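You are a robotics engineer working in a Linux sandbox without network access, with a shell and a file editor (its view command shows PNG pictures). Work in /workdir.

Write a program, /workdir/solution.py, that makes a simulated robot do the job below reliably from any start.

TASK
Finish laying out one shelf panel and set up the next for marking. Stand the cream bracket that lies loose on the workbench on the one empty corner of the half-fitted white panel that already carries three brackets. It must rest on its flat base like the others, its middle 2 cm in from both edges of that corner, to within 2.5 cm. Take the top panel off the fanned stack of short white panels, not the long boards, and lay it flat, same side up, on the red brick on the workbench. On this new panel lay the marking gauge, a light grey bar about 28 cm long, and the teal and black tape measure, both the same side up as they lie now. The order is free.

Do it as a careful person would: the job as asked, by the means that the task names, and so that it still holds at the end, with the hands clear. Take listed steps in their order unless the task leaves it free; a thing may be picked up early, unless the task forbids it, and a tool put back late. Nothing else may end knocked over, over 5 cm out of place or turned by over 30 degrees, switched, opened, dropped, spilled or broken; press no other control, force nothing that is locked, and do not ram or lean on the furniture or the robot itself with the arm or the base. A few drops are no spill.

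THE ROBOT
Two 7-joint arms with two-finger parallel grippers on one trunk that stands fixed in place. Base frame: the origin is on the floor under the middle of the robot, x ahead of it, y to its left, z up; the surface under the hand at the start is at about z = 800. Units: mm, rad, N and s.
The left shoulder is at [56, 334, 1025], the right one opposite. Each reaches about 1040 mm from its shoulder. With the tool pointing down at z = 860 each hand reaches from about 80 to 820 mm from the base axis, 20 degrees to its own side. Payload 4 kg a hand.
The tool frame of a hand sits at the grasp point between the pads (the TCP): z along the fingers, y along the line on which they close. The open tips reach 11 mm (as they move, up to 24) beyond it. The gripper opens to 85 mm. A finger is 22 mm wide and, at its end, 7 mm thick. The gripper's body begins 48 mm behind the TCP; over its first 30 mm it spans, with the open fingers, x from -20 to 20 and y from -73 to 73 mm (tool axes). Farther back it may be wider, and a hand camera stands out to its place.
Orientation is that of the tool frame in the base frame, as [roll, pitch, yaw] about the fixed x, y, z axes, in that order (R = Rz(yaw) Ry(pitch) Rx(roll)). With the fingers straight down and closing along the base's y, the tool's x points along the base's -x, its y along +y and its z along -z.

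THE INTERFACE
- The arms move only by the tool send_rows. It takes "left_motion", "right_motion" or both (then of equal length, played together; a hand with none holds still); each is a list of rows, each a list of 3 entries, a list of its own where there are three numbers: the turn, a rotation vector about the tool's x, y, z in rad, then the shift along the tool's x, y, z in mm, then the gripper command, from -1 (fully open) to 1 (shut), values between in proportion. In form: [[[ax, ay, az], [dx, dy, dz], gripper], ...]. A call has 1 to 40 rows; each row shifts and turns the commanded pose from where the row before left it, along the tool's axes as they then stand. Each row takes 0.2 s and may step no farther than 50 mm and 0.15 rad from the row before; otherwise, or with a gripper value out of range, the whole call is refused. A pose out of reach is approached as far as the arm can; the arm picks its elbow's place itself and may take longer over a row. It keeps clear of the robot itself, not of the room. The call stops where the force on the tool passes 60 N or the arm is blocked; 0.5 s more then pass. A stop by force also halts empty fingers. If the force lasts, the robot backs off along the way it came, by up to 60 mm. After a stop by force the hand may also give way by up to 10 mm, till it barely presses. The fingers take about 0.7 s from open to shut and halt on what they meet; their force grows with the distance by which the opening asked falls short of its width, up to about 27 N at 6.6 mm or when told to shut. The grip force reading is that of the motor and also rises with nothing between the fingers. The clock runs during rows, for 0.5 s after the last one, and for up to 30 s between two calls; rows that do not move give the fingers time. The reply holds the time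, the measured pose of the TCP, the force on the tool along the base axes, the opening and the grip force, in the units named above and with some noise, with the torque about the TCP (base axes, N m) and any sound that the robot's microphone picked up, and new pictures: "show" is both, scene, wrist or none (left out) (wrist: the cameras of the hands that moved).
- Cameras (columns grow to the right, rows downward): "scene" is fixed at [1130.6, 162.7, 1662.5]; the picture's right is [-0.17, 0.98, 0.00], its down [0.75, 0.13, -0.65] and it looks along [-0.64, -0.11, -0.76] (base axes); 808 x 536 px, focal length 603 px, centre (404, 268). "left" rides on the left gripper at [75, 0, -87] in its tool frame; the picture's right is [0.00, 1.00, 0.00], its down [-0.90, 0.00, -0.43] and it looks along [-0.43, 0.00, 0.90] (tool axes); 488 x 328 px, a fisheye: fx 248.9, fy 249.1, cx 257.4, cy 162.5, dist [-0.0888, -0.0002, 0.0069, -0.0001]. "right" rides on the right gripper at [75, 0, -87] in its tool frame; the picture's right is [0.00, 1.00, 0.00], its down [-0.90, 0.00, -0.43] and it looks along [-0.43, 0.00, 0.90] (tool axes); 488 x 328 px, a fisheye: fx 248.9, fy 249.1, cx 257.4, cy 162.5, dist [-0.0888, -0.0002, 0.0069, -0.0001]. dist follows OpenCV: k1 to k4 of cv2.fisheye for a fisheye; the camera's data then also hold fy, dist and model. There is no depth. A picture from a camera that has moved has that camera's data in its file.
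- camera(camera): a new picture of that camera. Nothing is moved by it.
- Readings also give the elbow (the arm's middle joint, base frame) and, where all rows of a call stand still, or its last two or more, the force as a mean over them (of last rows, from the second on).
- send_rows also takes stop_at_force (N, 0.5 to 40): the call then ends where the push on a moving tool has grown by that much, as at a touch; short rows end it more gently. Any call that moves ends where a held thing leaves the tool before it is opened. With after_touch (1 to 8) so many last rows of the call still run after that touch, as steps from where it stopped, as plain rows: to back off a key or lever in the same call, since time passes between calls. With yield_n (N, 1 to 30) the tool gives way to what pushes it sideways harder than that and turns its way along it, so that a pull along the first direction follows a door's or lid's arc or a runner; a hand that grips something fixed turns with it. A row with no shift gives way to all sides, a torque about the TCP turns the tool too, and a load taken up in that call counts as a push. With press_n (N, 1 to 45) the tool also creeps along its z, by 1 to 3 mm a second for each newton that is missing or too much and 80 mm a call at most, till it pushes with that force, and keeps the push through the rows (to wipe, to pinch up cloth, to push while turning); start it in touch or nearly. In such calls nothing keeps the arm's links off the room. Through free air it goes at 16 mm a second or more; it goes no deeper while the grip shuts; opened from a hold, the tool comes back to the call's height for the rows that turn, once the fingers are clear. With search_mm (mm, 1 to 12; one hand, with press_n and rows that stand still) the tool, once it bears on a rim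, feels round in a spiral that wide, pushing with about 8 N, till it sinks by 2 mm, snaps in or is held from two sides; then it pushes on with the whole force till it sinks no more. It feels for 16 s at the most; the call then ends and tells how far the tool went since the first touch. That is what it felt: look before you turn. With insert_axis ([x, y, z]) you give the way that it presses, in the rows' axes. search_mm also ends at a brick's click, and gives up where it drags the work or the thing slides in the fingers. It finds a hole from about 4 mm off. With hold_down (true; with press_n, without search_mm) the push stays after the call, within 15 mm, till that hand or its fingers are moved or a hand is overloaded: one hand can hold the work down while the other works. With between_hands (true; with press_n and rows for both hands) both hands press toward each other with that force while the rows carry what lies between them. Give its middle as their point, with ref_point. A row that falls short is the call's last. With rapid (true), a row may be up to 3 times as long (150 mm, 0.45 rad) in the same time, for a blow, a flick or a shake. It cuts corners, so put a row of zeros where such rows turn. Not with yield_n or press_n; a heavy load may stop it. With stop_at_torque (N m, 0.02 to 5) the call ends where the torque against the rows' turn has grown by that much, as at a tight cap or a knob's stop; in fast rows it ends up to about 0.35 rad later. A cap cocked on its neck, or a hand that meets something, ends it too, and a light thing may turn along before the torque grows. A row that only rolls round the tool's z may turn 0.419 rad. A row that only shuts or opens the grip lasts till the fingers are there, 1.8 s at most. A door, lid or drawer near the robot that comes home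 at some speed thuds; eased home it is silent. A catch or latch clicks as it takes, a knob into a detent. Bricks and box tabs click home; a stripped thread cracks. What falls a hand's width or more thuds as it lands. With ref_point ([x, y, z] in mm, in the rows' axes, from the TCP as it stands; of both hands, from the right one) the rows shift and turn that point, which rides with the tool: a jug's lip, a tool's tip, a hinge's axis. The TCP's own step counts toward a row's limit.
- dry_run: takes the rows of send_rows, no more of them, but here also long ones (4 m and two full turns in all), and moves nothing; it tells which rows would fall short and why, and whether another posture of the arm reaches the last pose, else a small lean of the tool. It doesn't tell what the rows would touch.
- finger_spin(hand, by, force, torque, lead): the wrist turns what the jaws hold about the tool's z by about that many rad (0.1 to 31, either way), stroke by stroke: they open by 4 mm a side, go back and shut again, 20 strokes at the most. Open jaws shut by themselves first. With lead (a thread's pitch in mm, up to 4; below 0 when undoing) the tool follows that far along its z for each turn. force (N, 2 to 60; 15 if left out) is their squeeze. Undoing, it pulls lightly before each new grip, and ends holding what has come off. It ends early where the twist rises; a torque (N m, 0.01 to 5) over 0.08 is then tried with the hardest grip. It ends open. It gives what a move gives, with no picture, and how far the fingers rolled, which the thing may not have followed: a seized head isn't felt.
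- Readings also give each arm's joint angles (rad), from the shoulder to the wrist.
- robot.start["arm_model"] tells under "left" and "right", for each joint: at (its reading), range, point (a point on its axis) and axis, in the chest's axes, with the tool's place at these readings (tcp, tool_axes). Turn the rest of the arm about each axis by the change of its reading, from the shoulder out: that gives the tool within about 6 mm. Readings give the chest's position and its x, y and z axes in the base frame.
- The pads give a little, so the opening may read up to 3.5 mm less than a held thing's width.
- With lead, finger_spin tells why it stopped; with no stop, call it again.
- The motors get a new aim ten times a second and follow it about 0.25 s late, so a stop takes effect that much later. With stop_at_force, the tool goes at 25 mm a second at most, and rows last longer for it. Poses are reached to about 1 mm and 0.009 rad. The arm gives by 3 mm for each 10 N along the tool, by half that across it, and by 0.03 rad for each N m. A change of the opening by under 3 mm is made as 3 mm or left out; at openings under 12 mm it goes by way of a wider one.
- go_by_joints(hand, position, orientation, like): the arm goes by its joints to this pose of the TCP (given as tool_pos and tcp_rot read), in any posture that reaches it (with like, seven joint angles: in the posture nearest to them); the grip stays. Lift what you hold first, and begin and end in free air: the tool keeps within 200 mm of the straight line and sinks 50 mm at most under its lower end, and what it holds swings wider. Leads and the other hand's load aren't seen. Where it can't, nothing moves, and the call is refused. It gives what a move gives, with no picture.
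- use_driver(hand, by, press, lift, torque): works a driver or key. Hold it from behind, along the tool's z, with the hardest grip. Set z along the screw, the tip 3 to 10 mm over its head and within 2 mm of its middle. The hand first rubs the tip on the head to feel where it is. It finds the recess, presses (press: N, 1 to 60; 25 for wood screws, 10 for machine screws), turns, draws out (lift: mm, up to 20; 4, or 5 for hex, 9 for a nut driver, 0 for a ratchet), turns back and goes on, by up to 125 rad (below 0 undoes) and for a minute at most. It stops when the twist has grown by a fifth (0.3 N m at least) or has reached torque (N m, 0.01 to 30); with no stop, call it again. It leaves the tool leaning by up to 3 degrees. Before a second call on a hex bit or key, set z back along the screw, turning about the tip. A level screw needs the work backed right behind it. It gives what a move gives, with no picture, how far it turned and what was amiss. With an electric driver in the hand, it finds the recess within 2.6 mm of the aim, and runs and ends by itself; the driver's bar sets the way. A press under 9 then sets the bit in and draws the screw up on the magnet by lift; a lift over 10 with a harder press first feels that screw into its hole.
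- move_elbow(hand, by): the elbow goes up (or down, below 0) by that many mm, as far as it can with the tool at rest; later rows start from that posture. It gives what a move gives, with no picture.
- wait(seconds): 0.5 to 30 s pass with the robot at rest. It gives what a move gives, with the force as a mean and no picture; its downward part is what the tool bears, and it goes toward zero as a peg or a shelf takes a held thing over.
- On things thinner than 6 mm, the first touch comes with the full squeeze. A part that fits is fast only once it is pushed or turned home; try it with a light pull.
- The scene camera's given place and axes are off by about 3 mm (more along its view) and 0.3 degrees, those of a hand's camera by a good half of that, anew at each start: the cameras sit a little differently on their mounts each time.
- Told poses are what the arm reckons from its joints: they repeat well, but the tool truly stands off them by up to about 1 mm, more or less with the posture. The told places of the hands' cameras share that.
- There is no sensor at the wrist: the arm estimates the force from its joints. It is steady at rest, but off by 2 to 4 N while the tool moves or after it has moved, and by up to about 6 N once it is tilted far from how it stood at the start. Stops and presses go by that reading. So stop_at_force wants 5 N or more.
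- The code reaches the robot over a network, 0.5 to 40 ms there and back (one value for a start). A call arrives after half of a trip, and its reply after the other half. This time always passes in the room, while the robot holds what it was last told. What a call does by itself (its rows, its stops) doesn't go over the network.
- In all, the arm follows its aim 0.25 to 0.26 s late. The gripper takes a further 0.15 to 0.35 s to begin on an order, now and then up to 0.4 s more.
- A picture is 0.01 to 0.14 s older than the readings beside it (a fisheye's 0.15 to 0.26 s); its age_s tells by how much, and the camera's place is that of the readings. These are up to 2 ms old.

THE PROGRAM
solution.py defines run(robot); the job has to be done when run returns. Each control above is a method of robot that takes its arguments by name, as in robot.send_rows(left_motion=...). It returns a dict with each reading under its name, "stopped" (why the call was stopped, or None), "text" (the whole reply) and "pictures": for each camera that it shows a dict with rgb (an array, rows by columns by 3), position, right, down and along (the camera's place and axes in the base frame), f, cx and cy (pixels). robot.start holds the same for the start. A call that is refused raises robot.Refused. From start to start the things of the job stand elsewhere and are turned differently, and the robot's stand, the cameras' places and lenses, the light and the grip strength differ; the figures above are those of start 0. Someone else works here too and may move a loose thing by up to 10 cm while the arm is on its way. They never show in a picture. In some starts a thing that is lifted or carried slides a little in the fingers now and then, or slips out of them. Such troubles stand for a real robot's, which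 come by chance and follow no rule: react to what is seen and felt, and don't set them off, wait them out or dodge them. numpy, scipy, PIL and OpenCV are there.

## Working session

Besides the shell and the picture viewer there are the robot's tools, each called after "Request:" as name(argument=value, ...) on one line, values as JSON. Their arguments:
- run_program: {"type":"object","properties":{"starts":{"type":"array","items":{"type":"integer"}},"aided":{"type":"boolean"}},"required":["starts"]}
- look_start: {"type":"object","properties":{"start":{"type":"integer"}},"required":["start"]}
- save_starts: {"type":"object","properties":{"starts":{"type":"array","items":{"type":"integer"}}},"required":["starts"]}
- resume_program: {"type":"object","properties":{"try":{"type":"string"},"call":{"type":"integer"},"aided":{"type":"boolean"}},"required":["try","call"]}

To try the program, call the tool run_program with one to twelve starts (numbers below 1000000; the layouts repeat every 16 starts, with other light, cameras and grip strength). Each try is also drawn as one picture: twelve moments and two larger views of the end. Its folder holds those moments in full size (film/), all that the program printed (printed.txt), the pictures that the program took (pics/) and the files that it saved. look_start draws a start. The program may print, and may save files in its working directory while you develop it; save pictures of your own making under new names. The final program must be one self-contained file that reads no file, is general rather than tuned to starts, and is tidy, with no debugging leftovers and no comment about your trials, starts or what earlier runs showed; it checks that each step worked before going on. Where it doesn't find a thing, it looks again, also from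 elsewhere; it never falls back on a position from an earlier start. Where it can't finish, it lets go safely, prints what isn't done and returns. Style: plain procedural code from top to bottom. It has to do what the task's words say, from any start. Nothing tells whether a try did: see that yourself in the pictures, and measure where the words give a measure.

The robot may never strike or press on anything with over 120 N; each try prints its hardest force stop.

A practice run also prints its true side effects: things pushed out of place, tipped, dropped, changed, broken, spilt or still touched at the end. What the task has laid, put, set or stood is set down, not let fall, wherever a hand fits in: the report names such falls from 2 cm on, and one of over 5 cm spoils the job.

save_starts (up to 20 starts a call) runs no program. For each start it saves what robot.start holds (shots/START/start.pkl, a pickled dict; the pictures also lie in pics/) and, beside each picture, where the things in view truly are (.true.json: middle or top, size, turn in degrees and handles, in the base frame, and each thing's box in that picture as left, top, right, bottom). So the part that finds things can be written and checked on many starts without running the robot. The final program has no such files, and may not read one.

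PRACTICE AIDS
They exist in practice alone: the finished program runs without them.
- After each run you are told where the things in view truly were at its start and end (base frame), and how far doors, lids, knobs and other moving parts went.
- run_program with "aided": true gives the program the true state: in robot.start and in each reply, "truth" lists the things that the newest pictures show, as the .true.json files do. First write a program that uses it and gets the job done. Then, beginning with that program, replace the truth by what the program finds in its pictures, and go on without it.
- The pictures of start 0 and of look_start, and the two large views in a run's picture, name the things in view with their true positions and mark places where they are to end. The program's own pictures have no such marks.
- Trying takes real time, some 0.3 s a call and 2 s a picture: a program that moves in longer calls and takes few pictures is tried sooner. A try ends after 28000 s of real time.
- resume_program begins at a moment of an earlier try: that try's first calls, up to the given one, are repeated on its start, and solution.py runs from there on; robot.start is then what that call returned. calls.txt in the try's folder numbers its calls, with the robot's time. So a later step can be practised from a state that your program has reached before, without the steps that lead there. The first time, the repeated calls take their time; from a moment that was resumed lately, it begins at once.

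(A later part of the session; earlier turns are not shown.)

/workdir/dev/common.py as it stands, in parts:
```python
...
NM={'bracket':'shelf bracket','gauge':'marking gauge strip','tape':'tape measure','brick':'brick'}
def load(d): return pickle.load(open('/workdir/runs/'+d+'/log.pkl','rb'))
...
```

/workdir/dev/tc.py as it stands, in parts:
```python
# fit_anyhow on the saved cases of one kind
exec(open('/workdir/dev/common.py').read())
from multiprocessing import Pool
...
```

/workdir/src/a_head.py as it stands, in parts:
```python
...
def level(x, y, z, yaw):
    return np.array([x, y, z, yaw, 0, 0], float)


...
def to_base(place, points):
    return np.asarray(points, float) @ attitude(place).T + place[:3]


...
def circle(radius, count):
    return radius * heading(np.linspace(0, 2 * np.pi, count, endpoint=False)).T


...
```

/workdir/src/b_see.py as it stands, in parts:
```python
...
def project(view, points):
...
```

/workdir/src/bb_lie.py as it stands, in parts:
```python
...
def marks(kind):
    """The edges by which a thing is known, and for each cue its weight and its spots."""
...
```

```bash
cd /workdir && cat src/d_plan*
```

```text
# ---------------------------------------------------------------- planning

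def obstacles(bot, *ignored):
    return [solid for kind, solid in solids(bot.places).items() if kind not in ignored]


def beside(others, kind, place):
    """Those of the other things that stand higher than what a thing lies on."""
    return [(other, box) for other, box in others if other[2] > to_base(place, hull(kind))[:, 2].min() + 3]


def crowding(distances, margin):
    """The cost of coming closer than margin to something; the last axis runs over a part's points."""
    return (8 * ramp(distances.min(-1), margin, 0) ** 2 + 0.2 * np.minimum((distances < 1).sum(-1), 60)).sum()


def posed(points, poses):
    return np.array([np.asarray(points) @ tool_axes(pose).T + pose[:3] for pose in poses])


def part_crowding(bot, others, points, margin):
    return crowding(clearance(bot.clutter, others, points), margin)


def touching(others, points, margin):
    """A cost that rules out a move in which the points come this close to a known thing."""
    return 4 * TOO_TIGHT * any(box_distance(place, box, points).min() <= margin for place, box in others)


def hand_crowding(bot, others, opening, poses):
    fingers, rest = (posed(part, poses) for part in hand_points(opening))
    return (part_crowding(bot, others, fingers, 8) + part_crowding(bot, others, rest, 20)
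            + touching(others, np.hstack([fingers, rest]), 2))


def viewpoint(bot, hand, point, x, y):
    """A free pose, off a point by x and y, from which the hand's camera sees it from close by."""
    def cost(pose):
        sight = (point - pose[:3]) @ tool_axes(pose) - [75, 0, -87]
        return (strain(hand, pose) + 5 * abs(np.arctan2(sight[0], sight[2]) + 0.3) + (pose[2] - point[2]) / 100
                + 10 * hand_crowding(bot, obstacles(bot), OPEN, [shifted(pose, z=-25), pose, shifted(pose, z=50)]))

    heights = np.linspace(min(point[2] + 130, TRAVEL), TRAVEL, 4)
    return min((within_reach(hand, np.array([point[0] + x, point[1] + y, z, np.pi, lean, 0]))
                for z, lean in product(heights, (0, 0.15, 0.3, 0.45, 0.6))), key=cost)


def thing_points(kind):
    """Points on a thing that is carried, in its own frame."""
    if kind != "tape":
        return box_skin(own_box(kind), 10)
    return np.vstack([hull(kind), raised(np.outer(np.arange(45, 110, 10), heading(LOOP)), -36)])


def holds(kind):
    """Where the pads can close on a thing, in its own frame. For each hold: the line that they
    close on, its middle, the width there, the opening for it, the tips' gap to the ground, a cost."""
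    middle = np.array([0, 0, -SIZE[kind][2] / 2])
    u, v, w = np.eye(3)
    if kind == "bracket":
        return [(v, middle, 19, 44, 2, 0), (v, middle, 19, 31, 2, 1), (u, middle, 16, 50, 6, 4),
                (v, middle, 19, 44, 13, 12)]
    if kind == "gauge":
        return [(line, middle + shift * u, width, opening, 0.8, (shift / 25) ** 2) for (line, width, opening), shift
                in product(((v, 19, 44), (v, 19, 31), (w, 8, 22)), (0, 20, -20, 40, -40))]
    found = [(w, middle, 36, 60, 5, -8)]
    for turn in np.arange(-3, 4) * np.pi / 12:      # any farther round, a pad would press on the lock
        line = turned(turn * w) @ v
        low, high = np.sort(hull(kind) @ line)[[0, -1]]
        if high - low < 75:
            found.append((line, middle + line * (high + low) / 2, high - low, OPEN, 5, 4 * abs(turn)))
    return found


def grips(kind, place, goal):
    """The ways to hold a thing that suit both how it lies and how it is to lie, in its own frame."""
    ups = np.array([attitude(place)[2], attitude(goal)[2]])
    grounds = (hull(kind) @ ups.T).min(0)
    askew = {"bracket": [0], "gauge": np.arange(-4, 5) * 0.05, "tape": np.arange(-2, 3) * 0.1}[kind]
    if kind == "gauge" and 0.02 < tilt(place) < 1:      # it leans on something, with air under it
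        grounds -= 3
    found = []
    for (line, middle, width, opening, gap, cost), sign in product(holds(kind), (1, -1)):
        if np.abs(ups @ line).max() > 0.7:
            continue
        sideways = np.cross(ups.sum(0), sign * line)
        sideways /= np.linalg.norm(sideways)
        square = np.c_[sideways, sign * line, np.cross(sideways, sign * line)]
        tips = np.array([[x, side * (span / 2 + thick), tip_reach(span)] for x, side, thick, span in
                         product((11, -11), (1, -1), (0, 7), (width, opening))])
        for along, across in product(np.arange(-6, 7) * 0.15, askew):
            axes = square @ turned([across, 0, 0]) @ turned([0, along, 0])
            camera_up, _, tips_up = (ups @ axes).T
            slack = opening - width - abs(across) * SIZE[kind][2]
            if camera_up.min() > -0.58 and tips_up.max() < -0.54 and slack > 9:
                depth = ((grounds + gap - ups @ middle - (tips @ axes.T @ ups.T).min(0)) / tips_up).min()
                extra = (3 * abs(along) + 10 * ramp(abs(along), 0.45, 0.9) + 2400 * across ** 2 / width
                         + 40 * abs(across) * (kind == "gauge") + 5 * ramp(slack, 14, 9) + 5 * max(-camera_up[0], 0))
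                found += [SimpleNamespace(hand=hand, axes=axes, point=middle + depth * axes[:, 2], width=width,
                                          opening=opening, cost=cost + extra) for hand in HANDS]
    return sorted(found, key=lambda grip: grip.cost)


def approach(kind, place, grip):
    """The poses from which the hand looks at a thing, just clear of it, and round it."""
    pose = pose_of(to_base(place, grip.point), attitude(place) @ grip.axes @ DOWN)
    height = min(np.ptp(to_base(place, hull(kind))[:, 2]), 2 * SIZE[kind][1])
    return [within_reach(grip.hand, drawn_back(pose, 125)), drawn_back(pose, height + 12), pose]


def rank_grips(bot, kind, goal, others, count):
    """The best grips on a thing where it lies, each with its cost and its approach."""
    place, found = bot.places[kind], []
    others = beside(others, kind, place)
    for grip in grips(kind, place, goal):
        if len(found) >= count and grip.cost > found[-1].cost:
            break
        high, near, pose = grip.path = approach(kind, place, grip)
        grip.cost += max(strain(grip.hand, near), strain(grip.hand, pose))
        grip.cost += 5 * sum(hand == grip.hand and alike(pose, tried) for hand, tried in bot.tried)
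        if np.isfinite(grip.cost):
            grip.cost += hand_crowding(bot, others, grip.opening, [pose, near, (near + high) / 2, high])
            found = sorted(found + [grip], key=lambda grip: grip.cost)[:count]
    return found


def carry_path(plan, place):
    """The poses from the grasp to just over the goal, and the one at the goal."""
    hand = plan.hand
    grasp, drop = (approach(plan.kind, end, plan.grip)[-1] for end in (place, plan.goal))
    drop = unwound(hand, grasp, drop, posture(hand, grasp).roll)
    height = max(grasp[2], drop[2]) + plan.rise
    out = within_reach(hand, shifted(grasp, *plan.exit, 16))
    return [grasp, shifted(grasp, z=8), out, at_height(hand, out, height), at_height(hand, drop, height),
            shifted(drop, z=18), drop]


def choose_route(bot, plan):
    """Set the way out from the grasp and the height of the carry. Gives their cost."""
    place, others, grasp = bot.places[plan.kind], obstacles(bot, plan.kind), plan.grip.path[-1]
    held, body = ((to_base(place, points(plan.kind)) - grasp[:3]) @ tool_axes(grasp) for points in (thing_points, hull))

    def cost(rise, exit):
        plan.rise, plan.exit = rise, exit
        path = carry_path(plan, place)
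        poses = subdivided([path[1:-2]], 25, 0.15)[0]
        swept = posed(body, poses)
        return (0.3 * hand_crowding(bot, others, plan.grip.width, [*poses, *subdivided([path[-3:-1]], 25, 1)[0]])
                + 0.3 * part_crowding(bot, others, posed(held, poses), 20)
                + touching(others, np.linspace(swept[1:-1], swept[2:], 4), 0) + 0.04 * rise + 0.02 * np.hypot(*exit))

    rises, exits = range(20, 160, 15), [(0, 0), *circle(30, 8), *circle(60, 8)]
    rise = min(rises, key=lambda rise: cost(rise, (0, 0)))
    exit = min(exits, key=lambda exit: cost(rise, exit))
    return cost(min(rises, key=lambda rise: cost(rise, exit)), exit)


def plan_move(bot, kind, goals):
    """Plans to bring a thing to one of the goals (each a place and a cost), the best first."""
    others, plans = obstacles(bot, kind), []
    for grip, (goal, cost) in product(rank_grips(bot, kind, goals[0][0], others, 14) if goals else (), goals):
        plan = SimpleNamespace(kind=kind, hand=grip.hand, grip=grip, goal=goal, rise=20, exit=(0, 0))
        path = carry_path(plan, bot.places[kind])
        plan.cost = cost + grip.cost + strain(grip.hand, path[-1]) + 0.4 * abs(path[-1][3] - path[0][3])
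        if np.isfinite(plan.cost):
            around_goal = beside(others, kind, goal)
            plan.cost += hand_crowding(bot, around_goal, grip.opening, approach(kind, goal, grip))
            plan.cost += part_crowding(bot, around_goal, to_base(goal, thing_points(kind)), 10)
            plans.append(plan)
    plans = sorted(plans, key=lambda plan: plan.cost)[:6]
    for plan in plans:
        plan.cost += choose_route(bot, plan)
        plan.path = plan.grip.path + carry_path(plan, bot.places[kind])[1:]
    return sorted((plan for plan in plans if plan.cost < TOO_TIGHT), key=lambda plan: plan.cost)


def way_out(bot, kind):
    """The shift along the bench that brings a thing where the fingers can get round it, if there is one."""
    place = bot.places[kind]
    others, body = beside(obstacles(bot, kind), kind, place), to_base(place, hull(kind))
    column, options = raised(body[:, :2], BENCH + 70), grips(kind, place, place)[:24]
    paths = [np.array(approach(kind, place, grip)[1:]) for grip in options]

    def hindrance(shift):
        way = body + np.linspace(0.2, 1, 5)[:, None, None] * shift
        access = [grip.cost + strain(grip.hand, shifted(path[-1], *shift))
                  + hand_crowding(bot, others, grip.opening + 8, shifted(path, *shift))
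                  for grip, path in zip(options, paths)]
        return (min(100, *access) + part_crowding(bot, others, way, 5) + part_crowding(bot, others, column + shift, 15)
                + np.linalg.norm(shift) / 50 + 50 * ramp(way[-1, :, 0].min(), 330, 290))

    shifts = np.vstack([[0, 0], *(circle(radius, 12) for radius in (25, 50, 90, 130))])
    shift = min(raised(shifts, 0), key=hindrance)
    return shift if shift.any() and body[:, 2].min() < BENCH + 6 else None


def plan_drag(bot, kind):
    """Plans to draw a hemmed-in thing out under the shut fingers, the best first."""
    place, others, shift = bot.places[kind], obstacles(bot, kind), way_out(bot, kind)
    if shift is None:
        return []
    body, plans = to_base(place, hull(kind)), []
    for along, hand, yaw, lean in product((0, 55, -55, 110, -110) if kind == "gauge" else (0,), HANDS,
                                          np.arange(12) * np.pi / 6, (0, 0.3, -0.3, 0.55, -0.55, 0.8)):
        spot = to_base(place, [along, 0, -SIZE[kind][2] / 2])
        spot[2] = body[np.linalg.norm(body - spot, axis=1) < 45, 2].max()
        pose = np.r_[0, 0, 0, yaw, -lean * heading(yaw)]
        pose[:3] = spot - tool_axes(pose) @ [-11 * np.sign(lean), 0, tip_reach(0)]
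        path = [within_reach(hand, drawn_back(pose, 125)), drawn_back(pose, 60), shifted(pose, z=12), pose,
                shifted(pose, *shift / 2), shifted(pose, *shift)]
        cost = strain(hand, pose) + strain(hand, path[-1]) + 4 * abs(lean) + (along / 45) ** 2
        if np.isfinite(cost):
            plans.append(SimpleNamespace(kind=kind, hand=hand, path=path, shift=shift,
                                         cost=cost + hand_crowding(bot, others, 0, path)))
    return sorted((plan for plan in plans if plan.cost < TOO_TIGHT), key=lambda plan: plan.cost)[:6]


def clamp(place, gap, rise=0.0):
    """Both hands' poses with the corners of the open fingers gap from the panel's long edges."""
    poses = {}
    for hand in HANDS:
        yaw = place[3] + SIDE[hand] * np.pi / 2
        pose = np.r_[0, 0, 0, yaw, -CLAMP_LEAN * heading(yaw)]
        corner = to_base(place, [0, SIDE[hand] * (SIZE["panel"][1] / 2 + gap), rise - SIZE["panel"][2] / 2])
        pose[:3] = corner - tool_axes(pose) @ [11, 0, tip_reach(OPEN)]
        poses[hand] = pose
    return poses


def clamp_paths(places, gap=0.0, rise=0.0):
    return {hand: [clamp(place, gap, rise)[hand] for place in places] for hand in HANDS}


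def plan_panel(bot, waiting):
    """Places for the panel on the brick, the best first: clear of things, with room left to take
    those that are waiting. Each has the cost of getting at each of them."""
    brick, box = bot.places["brick"], own_box("panel")
    others, skin = obstacles(bot, "panel", "brick"), box_skin(box, 12)
    takes = {kind: [(grip.cost, posed(np.vstack(hand_points(grip.opening)), grip.path).reshape(-1, 3))
                    for grip in rank_grips(bot, kind, brick, obstacles(bot, kind, "panel"), 25)] for kind in waiting}
    plans = []
    for yaw, offset in product(np.radians(np.arange(-78, 79, 6)), (0, 15, -15, 30, -30)):
        goal = level(*(brick[:2] + offset * heading(yaw)), brick[2] + SIZE["panel"][2], yaw)
        hands = clamp(goal, 20)
        cost = (sum(strain(hand, pose) for hand, pose in hands.items()) + (offset / 20) ** 2
                + 2 * abs(np.sin(yaw - brick[3])) + 0.5 * abs(yaw - bot.places["panel"][3]))
        if np.isfinite(cost):
            cost += 2 * part_crowding(bot, others, to_base(goal, skin), 28)
            cost += hand_crowding(bot, others, OPEN, hands.values())
            access = {}
            for kind, options in takes.items():
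                lifted = raised(to_base(bot.places[kind], hull(kind))[:, :2], goal[2])
                access[kind] = 0.5 * crowding(box_distance(goal, box, lifted), 15) + min(
                    (own - options[0][0] + 2 * crowding(box_distance(goal, box, points), 20)
                     for own, points in options), default=0)
            plans.append(SimpleNamespace(goal=goal, access=access,
                                         cost=cost + sum(min(value, ASIDE_COST) for value in access.values())))
    return sorted(plans, key=lambda plan: plan.cost)


def panel_route(bot, start, goal):
    """The panel's places from the stack to over the brick, high enough to pass over all between."""
    others, skin = obstacles(bot, "panel", "stack"), box_skin(own_box("panel"), 12)

    def cost(route):
        places = subdivided([route[1:]], 25, 0.12)[0]
        places = places[np.linalg.norm(places[:, :2] - start[:2], axis=1) > 40]
        return (0.1 * route[1][2] + part_crowding(bot, others, np.array([to_base(at, skin) for at in places]), 22)
                + sum(hand_crowding(bot, others, OPEN, path) for path in clamp_paths(places).values()))

    return min(([start, shifted(start, z=rise), shifted(goal, z=start[2] + rise - goal[2])]
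                for rise in range(25, 110, 10)), key=cost)


def goals_aside(bot, kind, axes, panel=None):
    """Free places on the bench for a thing with this attitude, clear of where the panel is to go."""
    others = obstacles(bot, kind)
    if panel is not None:
        others.append((panel, own_box("panel", panel[2] - BENCH)))
    last, body, goals = bot.places[kind], thing_points(kind), []
    for spot in grid(np.add(around(last, 250), [0, 1, 0, 1]), BENCH + 25, 25).reshape(-1, 3):
        reach = min(posture(hand, level(*spot, 0)).distance for hand in HANDS)
        room = clearance(bot.clutter, others, spot[None])[0]
        if spot[0] > 330 + SIZE[kind][0] / 3 and reach < STRETCH - 20 and room > 20:
            for turn in np.arange(-2, 3) * np.pi / 4:
                goal = resting(kind, spot, turned([0, 0, turn]) @ axes, BENCH)
                goals.append((goal, 8 * ramp(room, 100, 40) + part_crowding(bot, others, to_base(goal, body), 30)
                              + np.linalg.norm(spot[:2] - last[:2]) / 150 + 0.3 * abs(turn)))
    return sorted(goals, key=lambda goal: goal[1])[:20]


def righted(kind, place):
    """The attitude in which a tipped-over thing is let go, so that it tips on toward its base."""
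    if tilt(place) > 2.3:
        return tipped(attitude(place), [1, 0, 0] if kind == "tape" else [0, 1, 0], 1.35)
    return tipped(attitude(place), [0, 0, 1], 1.35 if kind == "bracket" else 0.7)


def goals_of(bot, kind):
    """The places where a small thing may end, each with a cost."""
    if BASE[kind] not in bot.places:
        return []
    base = bot.places[BASE[kind]]
    if kind == "bracket":
        return [(shifted(base, yaw=turn), 0) for turn in (0, np.pi)]
    middle = np.clip(to_own(base, bot.places["brick"][:3])[0], -20, 20)
    across, turns = (38, (0, np.pi)) if kind == "gauge" else (22, np.arange(12) * np.pi / 6)
    goals = [(level(*to_base(base, [middle, side * across, SIZE[kind][2]]), base[3] + turn),
              1.5 * abs(np.sin(turn + LOOP)) * (kind == "tape")) for side, turn in product((1, -1), turns)]
    return [(goal, cost) for goal, cost in goals
            if not touching(beside(obstacles(bot, kind), kind, goal), to_base(goal, hull(kind)), 3)]
```

```bash
cd /workdir && cat src/e_act*
```

```text
# ---------------------------------------------------------------- finding

def look_round(bot, offset):
    """Pictures of the whole bench from both hands."""
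    views = []
    for x, lean, right, left in ((450, 0.1, -460, -100), (450, 0.1, -280, 100), (450, 0.1, -80, 300),
                                 (450, 0.1, 100, 460), (600, 0.42, -80, 400), (600, 0.42, -260, 200),
                                 (600, 0.42, -440, 0), (765, 0.5, -280, 80), (765, 0.5, -80, 280)):
        travel(bot, {hand: within_reach(hand, np.array([x - offset, y + offset, TRAVEL + 45, np.pi, lean, 0]))
                     for hand, y in (("left", left), ("right", right))})
        views += look(bot, HANDS)
    park(bot)
    return views


def look_at(bot, point, offsets):
    """Pictures of a point from close by, taken by the nearer hand from each of the offsets."""
    hand = "left" if point[1] > 0 else "right"
    park(bot, [other for other in HANDS if other != hand])
    bot.opening[hand] = OPEN
    views = []
    for x, y in offsets:
        travel(bot, {hand: viewpoint(bot, hand, point, x, y)})
        views += look(bot, [hand])
    return views


def seek_panel(bot, views):
    """Note where the panel lies: on the brick, if the hands have been at it, or else on the stack."""
    if bot.stack_top and "brick" in bot.places:
        brick = bot.places["brick"]
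        place, score = search(views, "panel", brick[2] + SIZE["panel"][2], around(brick, 70))
        if score > GOOD_FIT["panel"]:
            bot.places["panel"] = place
            return
    place, score = search_panel(views)
    if score > GOOD_FIT["panel"]:
        bot.places.update(panel=place, stack=shifted(place, z=-SIZE["panel"][2]))


def seek(bot, views, kind):
    """Search pictures of the whole bench for a thing, and note its place if it is there."""
    if kind == "panel":
        seek_panel(bot, views)
        return
    room = partial(clearance, map_clutter(views, bot.places), obstacles(bot)) if kind == "bracket" else None
    place, score = search(views, kind, BENCH + SIZE[kind][2], room=room)
    if score > GOOD_FIT[kind]:
        bot.places[kind] = place


def seek_corner(bot, views):
    """Note which corner of the shelf is bare, and the brackets on the other three."""
    spots = corner_spots(bot.places["shelf"])
    darkness = np.nan_to_num([socket_darkness(views, spot) for spot in spots], nan=1)
    if darkness.min() < 0.3:
        bot.places["corner"] = spots.pop(darkness.argmin())
        bot.places.update({f"bracket {number}": spot for number, spot in enumerate(spots)})


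def survey(bot, views):
    """Find the things whose places are not known, and map what else stands on the bench."""
    for offset in (0, 45):
        views = views + look_round(bot, offset)
        for kind in SOUGHT:
            if kind not in bot.places:
                seek(bot, views, kind)
        if "shelf" in bot.places and "corner" not in bot.places:
            seek_corner(bot, views)
        bot.clutter = map_clutter(views, bot.places)
        if all(kind in bot.places for kind in (*SOUGHT, "corner")):
            break


def require(bot, *kinds):
    if not all(kind in bot.places for kind in kinds):
        survey(bot, [])
    for kind in kinds:
        if kind not in bot.places:
            raise Trouble(f"the {kind} was not found")


def still_there(bot, views, kind):
    """Whether the views show a small thing where it is thought to be. Puts its place right."""
    last = bot.places[kind]
    place, score = fit_nearby(views, kind, last)
    newest = likeness(views[-1:], kind, middle_of(kind, place)[None], attitude(place)[None], "faint")[0]
    if min(score, newest + 0.1) < GOOD_LIKENESS[kind] or np.linalg.norm(place[:2] - last[:2]) > 12:
        return False
    bot.places[kind] = place
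    return True


def board_stays(bot, views, kind):
    """Whether the views show the shelf or the panel in its place. If not, the place is forgotten."""
    last = bot.places.pop(kind)
    place, score = refine(views, kind, last)
    if score > GOOD_LIKENESS[kind] and np.linalg.norm(place[:2] - last[:2]) < 15:
        bot.places[kind] = place
    return kind in bot.places


def search_round(bot, views, kind, place, radius):
    """Add pictures from all round a place to the views. Gives the best fit near it, in any lie, and its score."""
    middle = middle_of(kind, place)
    centre = np.r_[middle[:2], ground_under(middle, obstacles(bot))]
    views += look_at(bot, centre, ((-90, -80), (0, -80), (0, 80), (-90, 80)))
    return fit_anyhow(views, kind, centre, radius, bot.clutter, obstacles(bot))


def find_again(bot, kind):
    """Look for a small thing from all round its last place, however it lies; then farther off."""
    last, views = bot.places.pop(kind), []
    place, score = search_round(bot, views, kind, last, 140)
    body = to_base(last, hull(kind))
    rested = body[:, 2].min() < ground_under(middle_of(kind, last), obstacles(bot)) + 3
    if rested and not touching([(place, own_box(kind))], body, 5):      # that fit may be of something else
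        unmoved, likely = fit_nearby(views, kind, last)
        if likely > max(GOOD_LIKENESS[kind], score - 0.25):
            bot.places[kind] = unmoved
            return
    if np.linalg.norm((middle_of(kind, place) - middle_of(kind, last))[:2]) > 45 and score > GOOD_GUESS[kind] / 2:
        place, score = search_round(bot, views, kind, place, 30)
    middle, axes = middle_of(kind, place), attitude(place)
    if kind == "gauge" and tilt(place) > 1 and axes[:2, 2] @ (middle - middle_of(kind, last))[:2] < 0:
        # Its faces look alike; what tumbles onto its side turns its top the way that it went.
        place = place_at(kind, middle, axes * [-1, 1, -1])
    if score < GOOD_GUESS[kind]:
        survey(bot, [])
    if score > 0.75 * GOOD_GUESS[kind]:     # a doubtful fit will do where the thing is nowhere else
        bot.places.setdefault(kind, place)
    if kind not in bot.places:
        raise Trouble(f"the {kind} was not found")


# ---------------------------------------------------------------- the small things

def choose(bot, plans):
    """The first of the plans that the arm can carry out, if any."""
    for plan in plans:
        park(bot, [other for other in HANDS if other != plan.hand])
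        untwist(bot, [plan.hand])
        way = way_over(bot, plan.hand, plan.path[0])
        winding = way[-1][3] - plan.path[0][3]
        if feasible(bot, {plan.hand: way + [shifted(pose, yaw=winding) for pose in plan.path[1:]]}):
            return plan
    return None


def drag_out(bot, plan):
    """Press the shut fingers lightly on a thing's top, and draw it along the bench."""
    hand, (high, halfway, over, on) = plan.hand, plan.path[:4]
    bot.opening[hand] = 0.0
    travel(bot, {hand: high})
    move(bot, {hand: [halfway, over]}, step=15, stop_at_force=12)
    feel_along(bot, {hand: shifted(on, z=-10)}, 1.5, 7)
    pressing = shifted(measured(bot.reading, hand), z=-3)
    if abs(pressing[2] + 3 - on[2]) > 5.5:
        raise Trouble(f"the fingers did not land on the {plan.kind}")
    bot.places[plan.kind] = shifted(bot.places[plan.kind], *0.7 * plan.shift)
    end = shifted(pressing, *plan.shift)
    move(bot, {hand: [pressing, end, shifted(end, z=15)]}, step=5, stop_at_force=25)


def pick_up(bot, kind, grip):
    """Close the fingers on a thing, looking on the way down whether it is still in its place."""
    hand = grip.hand
    bot.opening[hand] = grip.opening
    travel(bot, {hand: grip.path[0]})
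    views = look(bot, [hand])
    if not still_there(bot, views, kind):
        raise Trouble(f"the {kind} is not where it was")
    high, near, _ = approach(kind, bot.places[kind], grip)
    move(bot, {hand: [high, near]}, step=20, stop_at_force=12)
    if not still_there(bot, views + look(bot, [hand]), kind):
        raise Trouble(f"the {kind} is not where it was")
    _, near, grasp = approach(kind, bot.places[kind], grip)
    move(bot, {hand: [near]})
    feel_along(bot, {hand: grasp}, 4, 9)
    if measured(bot.reading, hand)[2] > grasp[2] + 3.5:
        raise Trouble(f"the fingers met something on their way to the {kind}")
    if not -9 < set_fingers(bot, hand, 0.0) - grip.width < 7 or bot.reading[hand + "_grip_width"] < 4:
        set_fingers(bot, hand, grip.opening)
        raise Trouble(f"the fingers did not close on the {kind}")
    bot.holding = [hand]


def hangs_askew(bot, grip):
    """Whether the hand's camera shows that the gauge has swung round between the pads."""
    views = look(bot, [grip.hand])
    pose, pads = measured(bot.reading, grip.hand), np.array([0, 0, tip_reach(grip.width) - 4])
    swing, skew, shift = np.array(list(product(np.arange(-15, 16) * 0.03, np.arange(-3, 4) * 0.008, range(-4, 5)))).T
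    axes = tool_axes(pose) @ turned(np.c_[0 * swing, swing, skew]) @ grip.axes.T
    middles = (pose[:3] + (pads + np.outer(shift, [0, 1, 0])) @ tool_axes(pose).T
               + axes @ ([0, 0, -SIZE["gauge"][2] / 2] - grip.point - grip.axes @ pads))
    scores = likeness(views, "gauge", middles, axes, "sharp")
    return scores.max() > max(GOOD_LIKENESS["gauge"], scores[np.abs(swing) < 0.1].max() + 0.04)


def carry(bot, plan):
    """Take the held thing to its goal, and lower it till it is felt to rest there."""
    kind, hand = plan.kind, plan.hand
    path, width = carry_path(plan, bot.places[kind]), bot.reading[hand + "_grip_width"]
    drop = path[-1]

    def check_hold(stopped):
        here = measured(bot.reading, hand)
        axes = tool_axes(here) @ plan.grip.axes.T
        bot.places[kind] = pose_of(here[:3] - axes @ plan.grip.point, axes)
        if abs(bot.reading[hand + "_grip_width"] - width) > 5 or "left the tool" in (stopped or ""):
            bot.holding = []
            raise Trouble(f"the {kind} slipped out of the fingers")

    def follow(legs, step):
        stopped = play(bot, from_here(bot, {hand: legs}, step, 0.1))
        check_hold(stopped)
        if stopped or np.linalg.norm(measured(bot.reading, hand)[:3] - legs[-1][:3]) > 15:
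            raise Trouble(f"the {kind} could not be carried ({stopped or 'out of reach'})")

    follow(path[1:3], 5)
    follow(path[2:4], 15)
    if kind == "gauge" and hangs_askew(bot, plan.grip):
        check_hold(None)
        raise Trouble("the gauge hangs askew in the fingers")
    follow(path[3:6], 18)
    for _ in range(2):
        touched = feel_along(bot, {hand: shifted(drop, z=-14)}, 1.5, 6)
        check_hold(bot.reading["stopped"])
        if not touched or measured(bot.reading, hand)[2] < drop[2] + 3:
            break
    if not touched:
        raise Trouble(f"nothing was felt under the {kind}")


def release(bot, plan):
    """Open the fingers and draw them out. Gives pictures of the thing from the way up."""
    hand, views = plan.hand, []
    set_fingers(bot, hand, plan.grip.opening)
    bot.holding = []
    bot.places[plan.kind] = plan.goal
    high, near, _ = approach(plan.kind, plan.goal, plan.grip)
    for pose, step in ((near, 6), (high, 20)):
        move(bot, {hand: [pose]}, step=step)
        views += look(bot, [hand])
    return views


def lies_at(kind, place, goal):
    """Whether a small thing lies flat at its goal, near enough."""
    off = middle_of(kind, place) - middle_of(kind, goal)
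    return (tilt(place) < 0.15 and np.hypot(*off[:2]) < 12 and abs(off[2]) < 6
            and abs(wrap(place[3] - goal[3], np.pi)) < 40 / SIZE[kind][0])


def is_laid(bot, kind):
    """Whether a small thing, where it was last seen, lies as the job asks."""
    place, base = bot.places[kind], bot.places.get(BASE[kind])
    if base is None or kind == "bracket":
        return base is not None and lies_at(kind, place, base)
    body = to_own(base, to_base(place, hull(kind)))
    inside = np.abs(body[:, :2]) < np.divide(SIZE["panel"][:2], 2) + 3
    return tilt(place) < 0.15 and abs(body[:, 2].min()) < 6 and inside.all()


def put(bot, kind, goals):
    """Set a small thing down at one of the places that goals gives, freeing and righting it if need be."""
    misses = 0
    for _ in range(TRIES):
        upright = tilt(bot.places[kind]) < 1
        ends = goals() if upright else goals_aside(bot, kind, righted(kind, bot.places[kind]))
        plan = choose(bot, plan_move(bot, kind, ends))
        drag = choose(bot, plan_drag(bot, kind)) if plan is None or misses == 2 else None
        if plan is None and drag is None:
            raise Trouble(f"there is no way to move the {kind}")
        misses = 0 if drag else misses + 1
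        try:
            if drag:
                drag_out(bot, drag)
            else:
                bot.tried.append((plan.hand, plan.grip.path[-1]))
                pick_up(bot, kind, plan.grip)
                misses = 0
                carry(bot, plan)
                views = release(bot, plan)
                if upright and still_there(bot, views, kind) and lies_at(kind, bot.places[kind], plan.goal):
                    return
        except Trouble as trouble:
            print(trouble)
        let_go(bot)
        find_again(bot, kind)
        if upright and plan and lies_at(kind, bot.places[kind], plan.goal):
            return
        if any(np.linalg.norm((bot.places[kind] - bot.places[other])[:2]) < 150 for other in bot.laid - {"panel"}):
            check_laid(bot)
    raise Trouble(f"the {kind} could not be put in its place")


def lay_small(bot, kind):
    require(bot, kind, BASE[kind])
    if not is_laid(bot, kind):
        put(bot, kind, partial(goals_of, bot, kind))
    bot.laid.add(kind)


def check_laid(bot):
    """Look once more at what was laid and at what it lies on, and strike off what is amiss."""
    for kind in [kind for kind in SMALL if kind in bot.laid]:
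        bot.laid.remove(kind)
        board = "shelf" if kind == "bracket" else "panel"
        views = look_at(bot, bot.places[kind][:3], ((-45, -50), (-45, 50)))
        if board not in bot.places or not board_stays(bot, views, board):
            print(f"the {board} is not where it was")
            bot.laid.discard(board)
            bot.places.pop(BASE[kind], None)
            require(bot, board)
        if not still_there(bot, views, kind):
            find_again(bot, kind)
        if is_laid(bot, kind):
            bot.laid.add(kind)


# ---------------------------------------------------------------- the panel

def make_room(bot):
    """Plans for the panel on the brick, once the things that it would cover are set aside."""
    waiting = [kind for kind in SMALL if kind in bot.places and kind not in bot.laid]
    plans = plan_panel(bot, waiting)
    for kind in waiting:
        if plans and plans[0].access[kind] > ASIDE_COST:
            flat = attitude(level(*bot.places[kind][:4]))
            put(bot, kind, partial(goals_aside, bot, kind, flat, plans[0].goal))
            plans = plan_panel(bot, waiting)
    return plans


def measure_panel(bot):
    """Put both hands over the top panel, see where it lies, and feel how high."""
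    place = bot.places["panel"]
    bot.opening = dict.fromkeys(HANDS, OPEN)
    travel(bot, clamp(place, 50, TRAVEL - place[2]))
    move(bot, clamp_paths([place], 20, 90))
    if not board_stays(bot, look(bot, HANDS), "panel"):
        raise Trouble("the top panel is not where it was")
    seen = bot.places["panel"]
    move(bot, clamp_paths([seen], -25, 35), step=15)
    if not feel_along(bot, clamp(seen, -25, -5), 1.5, 7):
        raise Trouble("the top panel was not felt")
    seen[2] = np.mean([posed([[-11, 0, tip_reach(OPEN)]], [measured(bot.reading, hand)])[0, 0, 2] for hand in HANDS])
    move(bot, {hand: [clamp(seen, gap, 22)[hand] for gap in (-25, 14)] for hand in HANDS}, step=10)
    if seen[2] < bot.stack_top - 5:
        raise Trouble("the top panel is no longer on the stack")
    bot.stack_top = seen[2]
    return seen


def carry_panel(bot, places, step):
    """Move both hands through the places while they press on the panel's edges."""
    stopped = play(bot, clamp_paths(subdivided([places], step, 0.03)[0]), between_hands=True, press_n=CLAMP_FORCE)
    normal = heading(places[-1][3] + np.pi / 2)
    pressing = min(SIDE[hand] * normal @ bot.reading[hand + "_force"][:2] for hand in HANDS) > 6
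    bot.holding = list(HANDS) if pressing else []
    if stopped or not pressing:
        raise Trouble(f"the panel could not be carried ({stopped or 'it is not between the hands'})")


def set_panel_down(bot, over, goal):
    carry_panel(bot, [over, shifted(goal, z=7)], 6)
    if not play(bot, clamp_paths(subdivided([[shifted(goal, z=7), shifted(goal, z=-7)]], 1, 1)[0]), stop_at_force=6):
        raise Trouble("nothing was felt under the panel")
    bot.holding = []
    move(bot, clamp_paths([goal], 14, 1), step=3)
    move(bot, clamp_paths([goal], 25, 110), step=20)


def brick_stays(bot):
    """Whether the scene camera shows no bench where the brick should be, and no brick beside it."""
    brick = bot.places["brick"]
    if any(np.linalg.norm(brick[:2] - doubted[:2]) < 15 for doubted in bot.doubted):
        return True
    view = look(bot, ["scene"])[0]
    corners = to_base(brick, box_skin(own_box("brick"), 300))
    inside = ~ndimage.binary_dilation(~silhouette(view, corners), iterations=6)
    outside = silhouette(view, corners, 60) & ~silhouette(view, corners, 10)
    wrong = (view["plain_bench"][inside] > 0.5).sum() + (view["votes"]["red"][outside, 0] > 64).sum()
    return wrong < 0.08 * inside.sum()


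def lay_panel(bot):
    require(bot, "brick", "panel")
    if np.linalg.norm(bot.places["panel"][:2] - bot.places["brick"][:2]) > 100:
        bot.places["panel"][3] = wrap(bot.places["panel"][3], np.pi)
        plans = make_room(bot)
        park(bot)
        start = measure_panel(bot)
        for plan in plans[:8]:
            route = panel_route(bot, start, plan.goal)
            if feasible(bot, clamp_paths(subdivided([route + [plan.goal]], 30, 0.1)[0], 3)):
                break
        else:
            raise Trouble("there is no way to carry the panel to the brick")
        if feel_along(bot, clamp(start, 14), 3, 9):
            raise Trouble("the fingers met something beside the panel")
        move(bot, clamp_paths([start], 3), step=2)
        carry_panel(bot, [start] * 10, 1)
        del bot.places["panel"]
        carry_panel(bot, route[:2], 5)
        carry_panel(bot, route[1:], 12)
        if not brick_stays(bot):
            carry_panel(bot, route[:0:-1], 12)
            set_panel_down(bot, route[1], start)
            bot.doubted.append(bot.places.pop("brick"))
            raise Trouble("the brick is not where it was")
        set_panel_down(bot, route[-1], plan.goal)
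        bot.places["panel"] = plan.goal
        if not board_stays(bot, look(bot, HANDS), "panel"):
            raise Trouble("the panel does not lie where it was set down")
    bot.laid.add("panel")


# ---------------------------------------------------------------- the job

def let_go(bot):
    """Set down what the hands still hold, open the fingers and take the hands up."""
    if bot.holding:
        poses = {hand: measured(bot.reading, hand) for hand in bot.holding}
        feel_along(bot, {hand: shifted(pose, z=BENCH + 15 - pose[2]) for hand, pose in poses.items()}, 3, 8)
    if len(bot.holding) == 2:
        poses = {hand: measured(bot.reading, hand) for hand in HANDS}
        feel_along(bot, {hand: shifted(pose, *(15 * heading(pose[3]))) for hand, pose in poses.items()}, 3, 25)
    bot.holding = []
    for hand in HANDS:
        if bot.opening[hand] == 0:
            set_fingers(bot, hand, min(bot.reading[hand + "_grip_width"] + 22, OPEN))
    paths = {}
    for hand in HANDS:
        pose = measured(bot.reading, hand)
        back = within_reach(hand, drawn_back(pose, np.clip(TRAVEL - pose[2], 0, 110)))
        paths[hand] = [back, at_height(hand, back, max(back[2], TRAVEL))]
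    play(bot, from_here(bot, paths, 15, 0.1))


def attempt(bot, step, *arguments):
    """Do a step; if it goes wrong, say so and let go."""
    try:
        step(bot, *arguments)
    except (Trouble, bot.robot.Refused) as trouble:
        print(trouble)
        let_go(bot)


def run(robot):
    bot = SimpleNamespace(robot=robot, reading=robot.start, opening=dict.fromkeys(HANDS, OPEN), holding=[],
                          places={}, laid=set(), tried=[], doubted=[], clutter=None, stack_top=0.0)
    attempt(bot, survey, [digest(robot.start["pictures"][hand], hand, robot.start) for hand in HANDS])
    for _ in range(4):
        if "bracket" not in bot.laid:
            attempt(bot, lay_small, "bracket")
        if "panel" not in bot.laid:
            attempt(bot, lay_panel)
        for kind in ("gauge", "tape"):
            if "panel" in bot.laid and kind not in bot.laid:
                attempt(bot, lay_small, kind)
        attempt(bot, check_laid)
        left = [kind for kind in ("panel", *SMALL) if kind not in bot.laid]
        if not left:
            break
    attempt(bot, park)
    print(f"Not done: the {', the '.join(left)}." if left else "The job is done.")
```

```bash
cd /workdir && ls; ls runs 2>/dev/null | tail -12; cat dev/tr.sh; cat dev/build.sh; grep -l "swing" */*/trace.txt 2>/dev/null | head -30; grep -h "swing\|hangs_askew" */*/trace.txt | cut -c1-140
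```

```text
dev
pics
runs
shots
solution.py
src
start0
021_start112
022_start112
023_start120
023_start121
023_start122
023_start123
023_start124
024_start125
024_start126
024_start127
024_start128
024_start129
#!/bin/bash
# compact trace: RUN [width] [grep]
grep -v -e "look_round" -e "/park" -e " park " -e "search:shelf" -e "search_panel" -e " dry " runs/$1/trace.txt | sed -e 's/lay_small:[a-z]*\///; s/: the force on the tool changed by as much as was asked.*/ TOUCH/; s/; the commanded.*//; s/ hand)/)/; s/put:[a-z]*\///; s/ q7.*q3 [-0-9.]*//; s/\.0\b//g; s/, /,/g; s/pick_up:[a-z]*/pick/; s/feel_along/feel/' | grep -e "${3:-.}" | cut -c1-${2:-200}
#!/bin/bash
# build.sh final | build.sh [drops dict]
cd /workdir; cat src/*.py > solution.py; [ "$1" = final ] || sed "s/__DROPS__/${1:-None}/" dev/tail.py >> solution.py
python3 -m py_compile solution.py && rm -rf __pycache__ && wc -l solution.py
runs/023_start120/trace.txt
runs/023_start121/trace.txt
runs/023_start122/trace.txt
runs/023_start123/trace.txt
runs/023_start124/trace.txt
runs/024_start125/trace.txt
runs/024_start126/trace.txt
runs/024_start127/trace.txt
runs/024_start128/trace.txt
runs/024_start129/trace.txt
  * swing [0.52, 0.53, 0.53, 0.57, 0.6, 0.68, 0.75, 0.75, 0.78, 0.61, 0.52, 0.53, 0.49, 0.48, 0.51, 0.47]
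  * hangs_askew False 0.1s
  * swing [0.47, 0.47, 0.51, 0.55, 0.56, 0.59, 0.61, 0.66, 0.6, 0.7, 0.7, 0.64, 0.61, 0.6, 0.62, 0.57]
  * hangs_askew False 0.1s
  * swing [0.57, 0.55, 0.58, 0.59, 0.61, 0.69, 0.78, 0.82, 0.78, 0.67, 0.66, 0.65, 0.61, 0.57, 0.58, 0.53]
  * hangs_askew False 0.1s
  * swing [0.44, 0.45, 0.46, 0.44, 0.42, 0.39, 0.41, 0.43, 0.55, 0.56, 0.56, 0.4, 0.4, 0.43, 0.4, 0.42]
  * hangs_askew False 0.1s
  * swing [0.6, 0.62, 0.68, 0.63, 0.66, 0.66, 0.76, 0.81, 0.76, 0.68, 0.67, 0.67, 0.64, 0.63, 0.63, 0.59]
  * hangs_askew False 0.1s
  * swing [0.56, 0.57, 0.6, 0.57, 0.58, 0.56, 0.53, 0.63, 0.69, 0.68, 0.64, 0.6, 0.59, 0.6, 0.57, 0.49]
  * hangs_askew False 0.0s
  * swing [0.54, 0.56, 0.58, 0.59, 0.58, 0.55, 0.53, 0.56, 0.61, 0.63, 0.68, 0.64, 0.63, 0.63, 0.57, 0.48]
  * hangs_askew True 0.1s
  * swing [0.54, 0.55, 0.51, 0.53, 0.53, 0.52, 0.48, 0.5, 0.54, 0.57, 0.57, 0.52, 0.46, 0.43, 0.43, 0.44]
  * hangs_askew False 0.1s
  * swing [0.57, 0.58, 0.62, 0.6, 0.58, 0.62, 0.68, 0.73, 0.77, 0.74, 0.69, 0.63, 0.6, 0.57, 0.55, 0.5]
  * hangs_askew False 0.0s
  * swing [0.59, 0.54, 0.55, 0.56, 0.57, 0.62, 0.74, 0.84, 0.81, 0.73, 0.67, 0.66, 0.58, 0.53, 0.51, 0.46]
  * hangs_askew False 0.0s
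  * swing [0.56, 0.59, 0.64, 0.62, 0.64, 0.67, 0.73, 0.76, 0.81, 0.72, 0.67, 0.64, 0.59, 0.59, 0.57, 0.57]
  * hangs_askew False 0.1s
```

```bash
cd /workdir && cat dev/tail.py; cat dev/common.py; ls runs/024_start126; ls runs/024_start126/pics | sed -n 1,200p | grep png | tr '\n' ' '; grep -n "16[5-9]\|17[0-2]" runs/024_start126/calls.txt | cut -c1-150 | head
```

```text
# ======== development wrapper ========
import pickle as _pk, time as _tm, traceback as _tb
_LOG=[]; _TXT=[]; _stack=[]
def _p(*a): _TXT.append(' '.join(str(x) for x in a))
def _r(x): return np.round(np.array(x,float),2).tolist()
_DROPS=__DROPS__; _done={}; _arm={}
def _sabotage(s,name,kw):
    if not _DROPS or name!='send_rows' or not _stack or _stack[-1]!='carry':
        _arm.clear(); return None
    kind=[x for x in _stack if x.startswith('put:')][0][4:]
    if _done.get(kind,0)>=_DROPS.get(kind,0) or 'righting' in _arm or _RIGHTING[0]: return None
    rng=np.random.default_rng([int(abs(s.start['left_tool_pos'][0])*10),_DROPS.get('seed',0),_done.get(kind,0),len(kind),ord(kind[0])])
    _arm['leg']=_arm.get('leg',0)+1
    if _arm['leg']!=rng.choice([2,3,3,3,3]): return None
    key=[k for k in kw if k.endswith('_motion')][0]; rows=kw[key]; at=int(rng.uniform(0.1,0.9)*len(rows))
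    g=1-2*min(s.last[key[:-7]+'_grip_width']+22,85)/85
    s.r.send_rows(**{key:rows[:at]+[[r[0],r[1],g] for r in rows[at:at+3]]})
    r=s.r.send_rows(**{key:[[[0,0,0],[0,0,0],1]]})
    _done[kind]=_done.get(kind,0)+1
    return dict(r,stopped='DROP: the held thing left the tool')
_RIGHTING=[False]
_carry=carry
def carry(bot,plan):
    _RIGHTING[0]=tilt(plan.goal)>0.1; _carry(bot,plan)
class _Proxy:
    def __init__(s,r): s.r=r; s.start=r.start; s.Refused=r.Refused; s.last=r.start; s.n=0; s.note(r.start,'start')
    def note(s,r,name):
        for c,p in (r.get('pictures') or {}).items():
            _LOG.append(dict(cam=c,tag='/'.join(_stack),n=s.n,pic=p,truth=r.get('truth'),read={k:v for k,v in s.last.items() if k not in('pictures','truth','text')}))
    def __getattr__(s,name):
        def f(**kw):
            s.n+=1
            r=_sabotage(s,name,kw) or getattr(s.r,name)(**kw)
            if 'left_tool_pos' in r: s.last=r
            s.note(r,name)
            if name=='dry_run': _p(s.n,'dry',r['text'][:200])
            elif name not in('camera','wait'):
                hs=[h for h in HANDS if h+'_motion' in kw or kw.get('hand')==h]
                kd=[x.split(':')[1] for x in _stack if x.startswith('put:')] or (['panel'] if 'lay_panel' in _stack else [])
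                nm={'bracket':'shelf bracket','gauge':'marking gauge strip','tape':'tape measure','panel':'shelf panel'}.get(kd[0]) if kd else None
                tt=[t for t in r.get('truth') or [] if t['name']==nm and 'centre' in t]
                if tt and hs:
                    t=min(tt,key=lambda t:np.linalg.norm(np.array(t['centre'])-r[hs[0]+'_tool_pos'])); tr=f"T{t['centre']} y{t['yaw']} tl{t['tilt']}"
                else: tr=''
                _p(s.n,f"t{r['time_s']}",tr,'/'.join(_stack[-2:]),name if name!='send_rows' else '',' | '.join(f"{h[0]} {r[h+'_tool_pos']} F{r[h+'_force']} w{r[h+'_grip_width']} q7 {r[h+'_joint angles'][6]:.1f} q3 {r[h+'_joint angles'][2]:.1f}" for h in hs),(r['stopped'] or '')[:110],' '.join(l for l in r['text'].split('\n') if 'reach' in l or 'sound' in l or 'heard' in l or 'micro' in l)[:200])
            return r
        return f
def _trace(name,show=None):
    g=globals()[name]
    def f(*a,**k):
        _stack.append(name+''.join(':'+x for x in a if isinstance(x,str))); t=_tm.process_time()
        try: o=g(*a,**k)
        finally: tag=_stack.pop()
        if show and show(o,*a) is not None: _p('  *',tag,show(o,*a),f'{_tm.process_time()-t:.1f}s')
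        return o
    globals()[name]=f
for _n in ('look_round','put','lay_panel','let_go','find_again','pick_up','carry','release','check_laid','carry_panel','set_panel_down','park','feel_along','lay_small','measure_panel','make_room'): _trace(_n)
_trace('brick_stays',lambda o,*a:o)
_trace('survey',lambda o,bot,*a:({k:_r(v[:4]) for k,v in bot.places.items() if ' ' not in k}))
_search=search
_trace('search',lambda o,*a:(_r(o[0]),round(float(o[1]),2)))
_trace('fit_nearby',lambda o,*a:(_r(o[0]),round(float(o[1]),2)))
_trace('fit_anyhow',lambda o,*a:(_r(o[0]),round(float(o[1]),2)))
_trace('refine',lambda o,*a:(_r(o[0]),round(float(o[1]),2)) if _stack and _stack[-1].startswith(('board')) else None)
_trace('search_panel',lambda o,*a:(_r(o[0]),round(float(o[1]),2)))
_trace('choose',lambda o,*a:'none' if o is None else ('DRAG',o.hand,_r(o.path[3]),_r(o.shift),_r(o.cost)) if hasattr(o,'shift') else (o.hand,_r(o.grip.width),_r(o.grip.path[-1]),_r(o.grip.cost),_r(o.goal),o.rise,_r(o.exit),_r(o.cost)))
_lk=likeness
def likeness(*a):
    o=_lk(*a)
    if _stack and _stack[-1]=='hangs_askew': _p('  * swing',[round(float(x),2) for x in o.reshape(31,-1).max(1)[::2]])
    return o
_trace('hangs_askew',lambda o,*a:o)
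_trace('board_stays')
_trace('drag_out')
_trace('plan_panel',lambda o,*a:[(_r(p.goal),_r(p.cost),_r(list(p.access.values()))) for p in o[:2]])
_trace('panel_route',lambda o,*a:_r(o[1][2]-o[0][2]))
_run=run; _print=print
def print(*a): _p('!!',*a); _print(*a)
def run(robot):
    try: _run(_Proxy(robot))
    except Exception: _print(_tb.format_exc()[-900:])
    finally:
        import resource; _p('RSS',resource.getrusage(0).ru_maxrss//1024); _pk.dump(_LOG,open('log.pkl','wb')); open('trace.txt','w').write('\n'.join(_TXT))
import sys,pickle,time,glob
exec(''.join(open(f).read() for f in sorted(glob.glob('/workdir/src/[a-d]*.py'))))
NM={'bracket':'shelf bracket','gauge':'marking gauge strip','tape':'tape measure','brick':'brick'}
def load(d): return pickle.load(open('/workdir/runs/'+d+'/log.pkl','rb'))
def dg(e): return digest(e['pic'],e['cam'],e['read'])
def stack_of(L):
    t=[t for t in L[0]['truth'] if t['name']=='shelf panel' and t['centre'][2]>880][0]; return np.array(t['centre'][:2])
def true_of(L,i,k):
    s=stack_of(L)
    for e in L[i::-1]:
        for t in e['truth'] or []:
            if k=='panel' and t['name']=='shelf panel' and (t['centre'][2]>880 or np.linalg.norm(t['centre'][:2]-s)>60): return t
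            if t['name']==NM.get(k):
                c=np.array(t['centre'][:2])-s
                if k=='bracket' and min(np.linalg.norm(c-q) for q in ([-80,-463],[244,-463],[244,-549]))<9 : continue
                return t
def tplace(t): return level(*t['centre'][:2],t['foot_top_z'][1],np.radians(t['yaw']))
def known(L,i):
    s=stack_of(L); P={'shelf':level(s[0]+80,s[1]-506,810,0),'stack':level(s[0]-2,s[1]-6,880,-0.42)}
    for k in ('brick','panel'): P[k]=tplace(true_of(L,i,k))
    return P
def err(k,p,t):
    e=middle_of(k,p)-t['centre']; u=attitude(p)[:,0]
    return f"({e[0]:.0f},{e[1]:.0f},{e[2]:.0f} y{np.degrees(wrap(np.arctan2(u[1],u[0])-np.radians(t['yaw']),2*np.pi if k=='tape' else np.pi)):.0f} t{np.degrees(tilt(p)):.0f}/{t['tilt']})"
def overlay(views,k,places,half=45,sc=5):
    rows=[]
    for p in places:
        row=[]
        for v in views:
            im=cv2.resize(v['rgb'][...,::-1].copy(),None,fx=sc,fy=sc,interpolation=cv2.INTER_CUBIC)
            e=marks(k)[0]
            a=np.stack(project(v,to_base(p,e[:,0])),-1)*sc+sc/2; b=np.stack(project(v,to_base(p,e[:,1])),-1)*sc+sc/2
            eye=to_own(p,v['position']); vis=np.maximum(e[:,2]@eye,e[:,3]@eye)>0
            for s,t in zip(a[vis],b[vis]): cv2.line(im,tuple(np.int32(s).tolist()),tuple(np.int32(t).tolist()),(0,255,0),1)
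            c=np.stack(project(v,middle_of(k,p)),-1)*sc
            row.append(cv2.getRectSubPix(im,(2*half*sc,2*half*sc),(float(c[0]),float(c[1]))))
        rows.append(np.hstack(row))
    return np.vstack(rows)

import json
from PIL import Image
def pic_view(run,name,opening=85):
    p=json.load(open(f'/workdir/runs/{run}/pics/{name}.json')); p['rgb']=np.array(Image.open(f'/workdir/runs/{run}/pics/{name}.png').convert('RGB'))
    for k in ('position','right','down','along'): p[k]=np.array(p[k])
    cam=name.split('_')[1]
    if cam=='scene': return digest(p,cam,{})
    C=np.array([p['right'],p['down'],p['along']]).T; T=np.array([[0,1,0],[-.9,0,-.43],[-.43,0,.9]]).T; T/=np.linalg.norm(T,axis=0)
    R=C@T.T; pos=p['position']-R@[75,0,-87]
    return digest(p,cam,{cam+'_tool_pos':pos,cam+'_tcp_rot':Rotation.from_matrix(R).as_euler('xyz'),cam+'_grip_width':opening})
def parts(*a):
    s=open('/workdir/src/bb_lie.py').read(); i=s.index('def likeness'); j=s.index('    return means["edges"]',i)
    g=dict(globals()); exec(s[i:j]+'    return {c:round(float(m[0]),2) for c,m in means.items()}',g); return g['likeness'](*a)
calls.txt
film
film.png
log.pkl
pics
printed.txt
solution.py
trace.txt
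000_left.png 000_right.png 000_scene.png 004_left.png 005_right.png 008_left.png 009_right.png 013_left.png 014_right.png 017_left.png 018_right.png 022_left.png 023_right.png 026_left.png 027_right.png 031_left.png 032_right.png 036_left.png 037_right.png 040_left.png 041_right.png 047_left.png 048_right.png 051_left.png 052_right.png 056_left.png 057_right.png 060_left.png 061_right.png 065_left.png 066_right.png 069_left.png 070_right.png 074_left.png 075_right.png 078_left.png 079_right.png 083_left.png 084_right.png 091_left.png 095_left.png 101_right.png 105_right.png 108_right.png 112_right.png 116_right.png 119_right.png 122_right.png 126_right.png 132_left.png 136_left.png 148_left.png 152_left.png 160_left.png 161_right.png 174_scene.png 180_left.png 181_right.png 187_right.png 190_right.png 198_right.png 205_right.png 208_right.png 211_right.png 215_right.png 220_right.png 223_right.png 230_right.png 237_right.png 240_right.png 245_right.png 248_right.png 260_right.png 263_right.png 266_right.png 269_right.png 272_right.png 276_right.png 279_right.png 282_right.png 108:108 172.0 s send_rows
109:109 172.1 s dry_run
165:165 284.2 s send_rows
166:166 285.5 s send_rows
167:167 286.9 s send_rows
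168:168 288.8 s send_rows
169:169 289.8 s wait
170:170 289.8 s camera
171:171 297.6 s send_rows
172:172 298.9 s send_rows
```

```bash
cd /workdir && cat > dev/ask.py <<'EOF'
exec(open('/workdir/dev/common.py').read())
ims=[]
for d in sorted(glob.glob('/workdir/runs/02[34]_*')):
    L=load(d.split('/')[-1])
    for e in L:
        if 'hangs_askew' in e['tag']:
            t=[t for t in e['truth'] if t['name']==NM['gauge']][0]
            v=e['pic']; im=np.ascontiguousarray(v['rgb'][...,::-1])
            p=level(*t['centre'][:2],t['centre'][2]+4,np.radians(t['yaw']))
            ed=marks('gauge')[0]
            c=np.stack(project(v,to_base(p,ed[:,0])),-1)
            for q in c: cv2.circle(im,tuple(np.int32(q).tolist()),1,(0,255,0),-1)
            cv2.putText(im,d[-3:]+f" tl{t['tilt']}",(5,20),0,0.6,(0,255,255),2)
            ims.append(im)
while len(ims)%3: ims.append(0*ims[0])
cv2.imwrite('/workdir/dev/ask.png',np.vstack([np.hstack(ims[i:i+3]) for i in range(0,len(ims),3)]))
EOF
OMP_NUM_THREADS=1 python3 dev/ask.py
```

```text
(no output)
```

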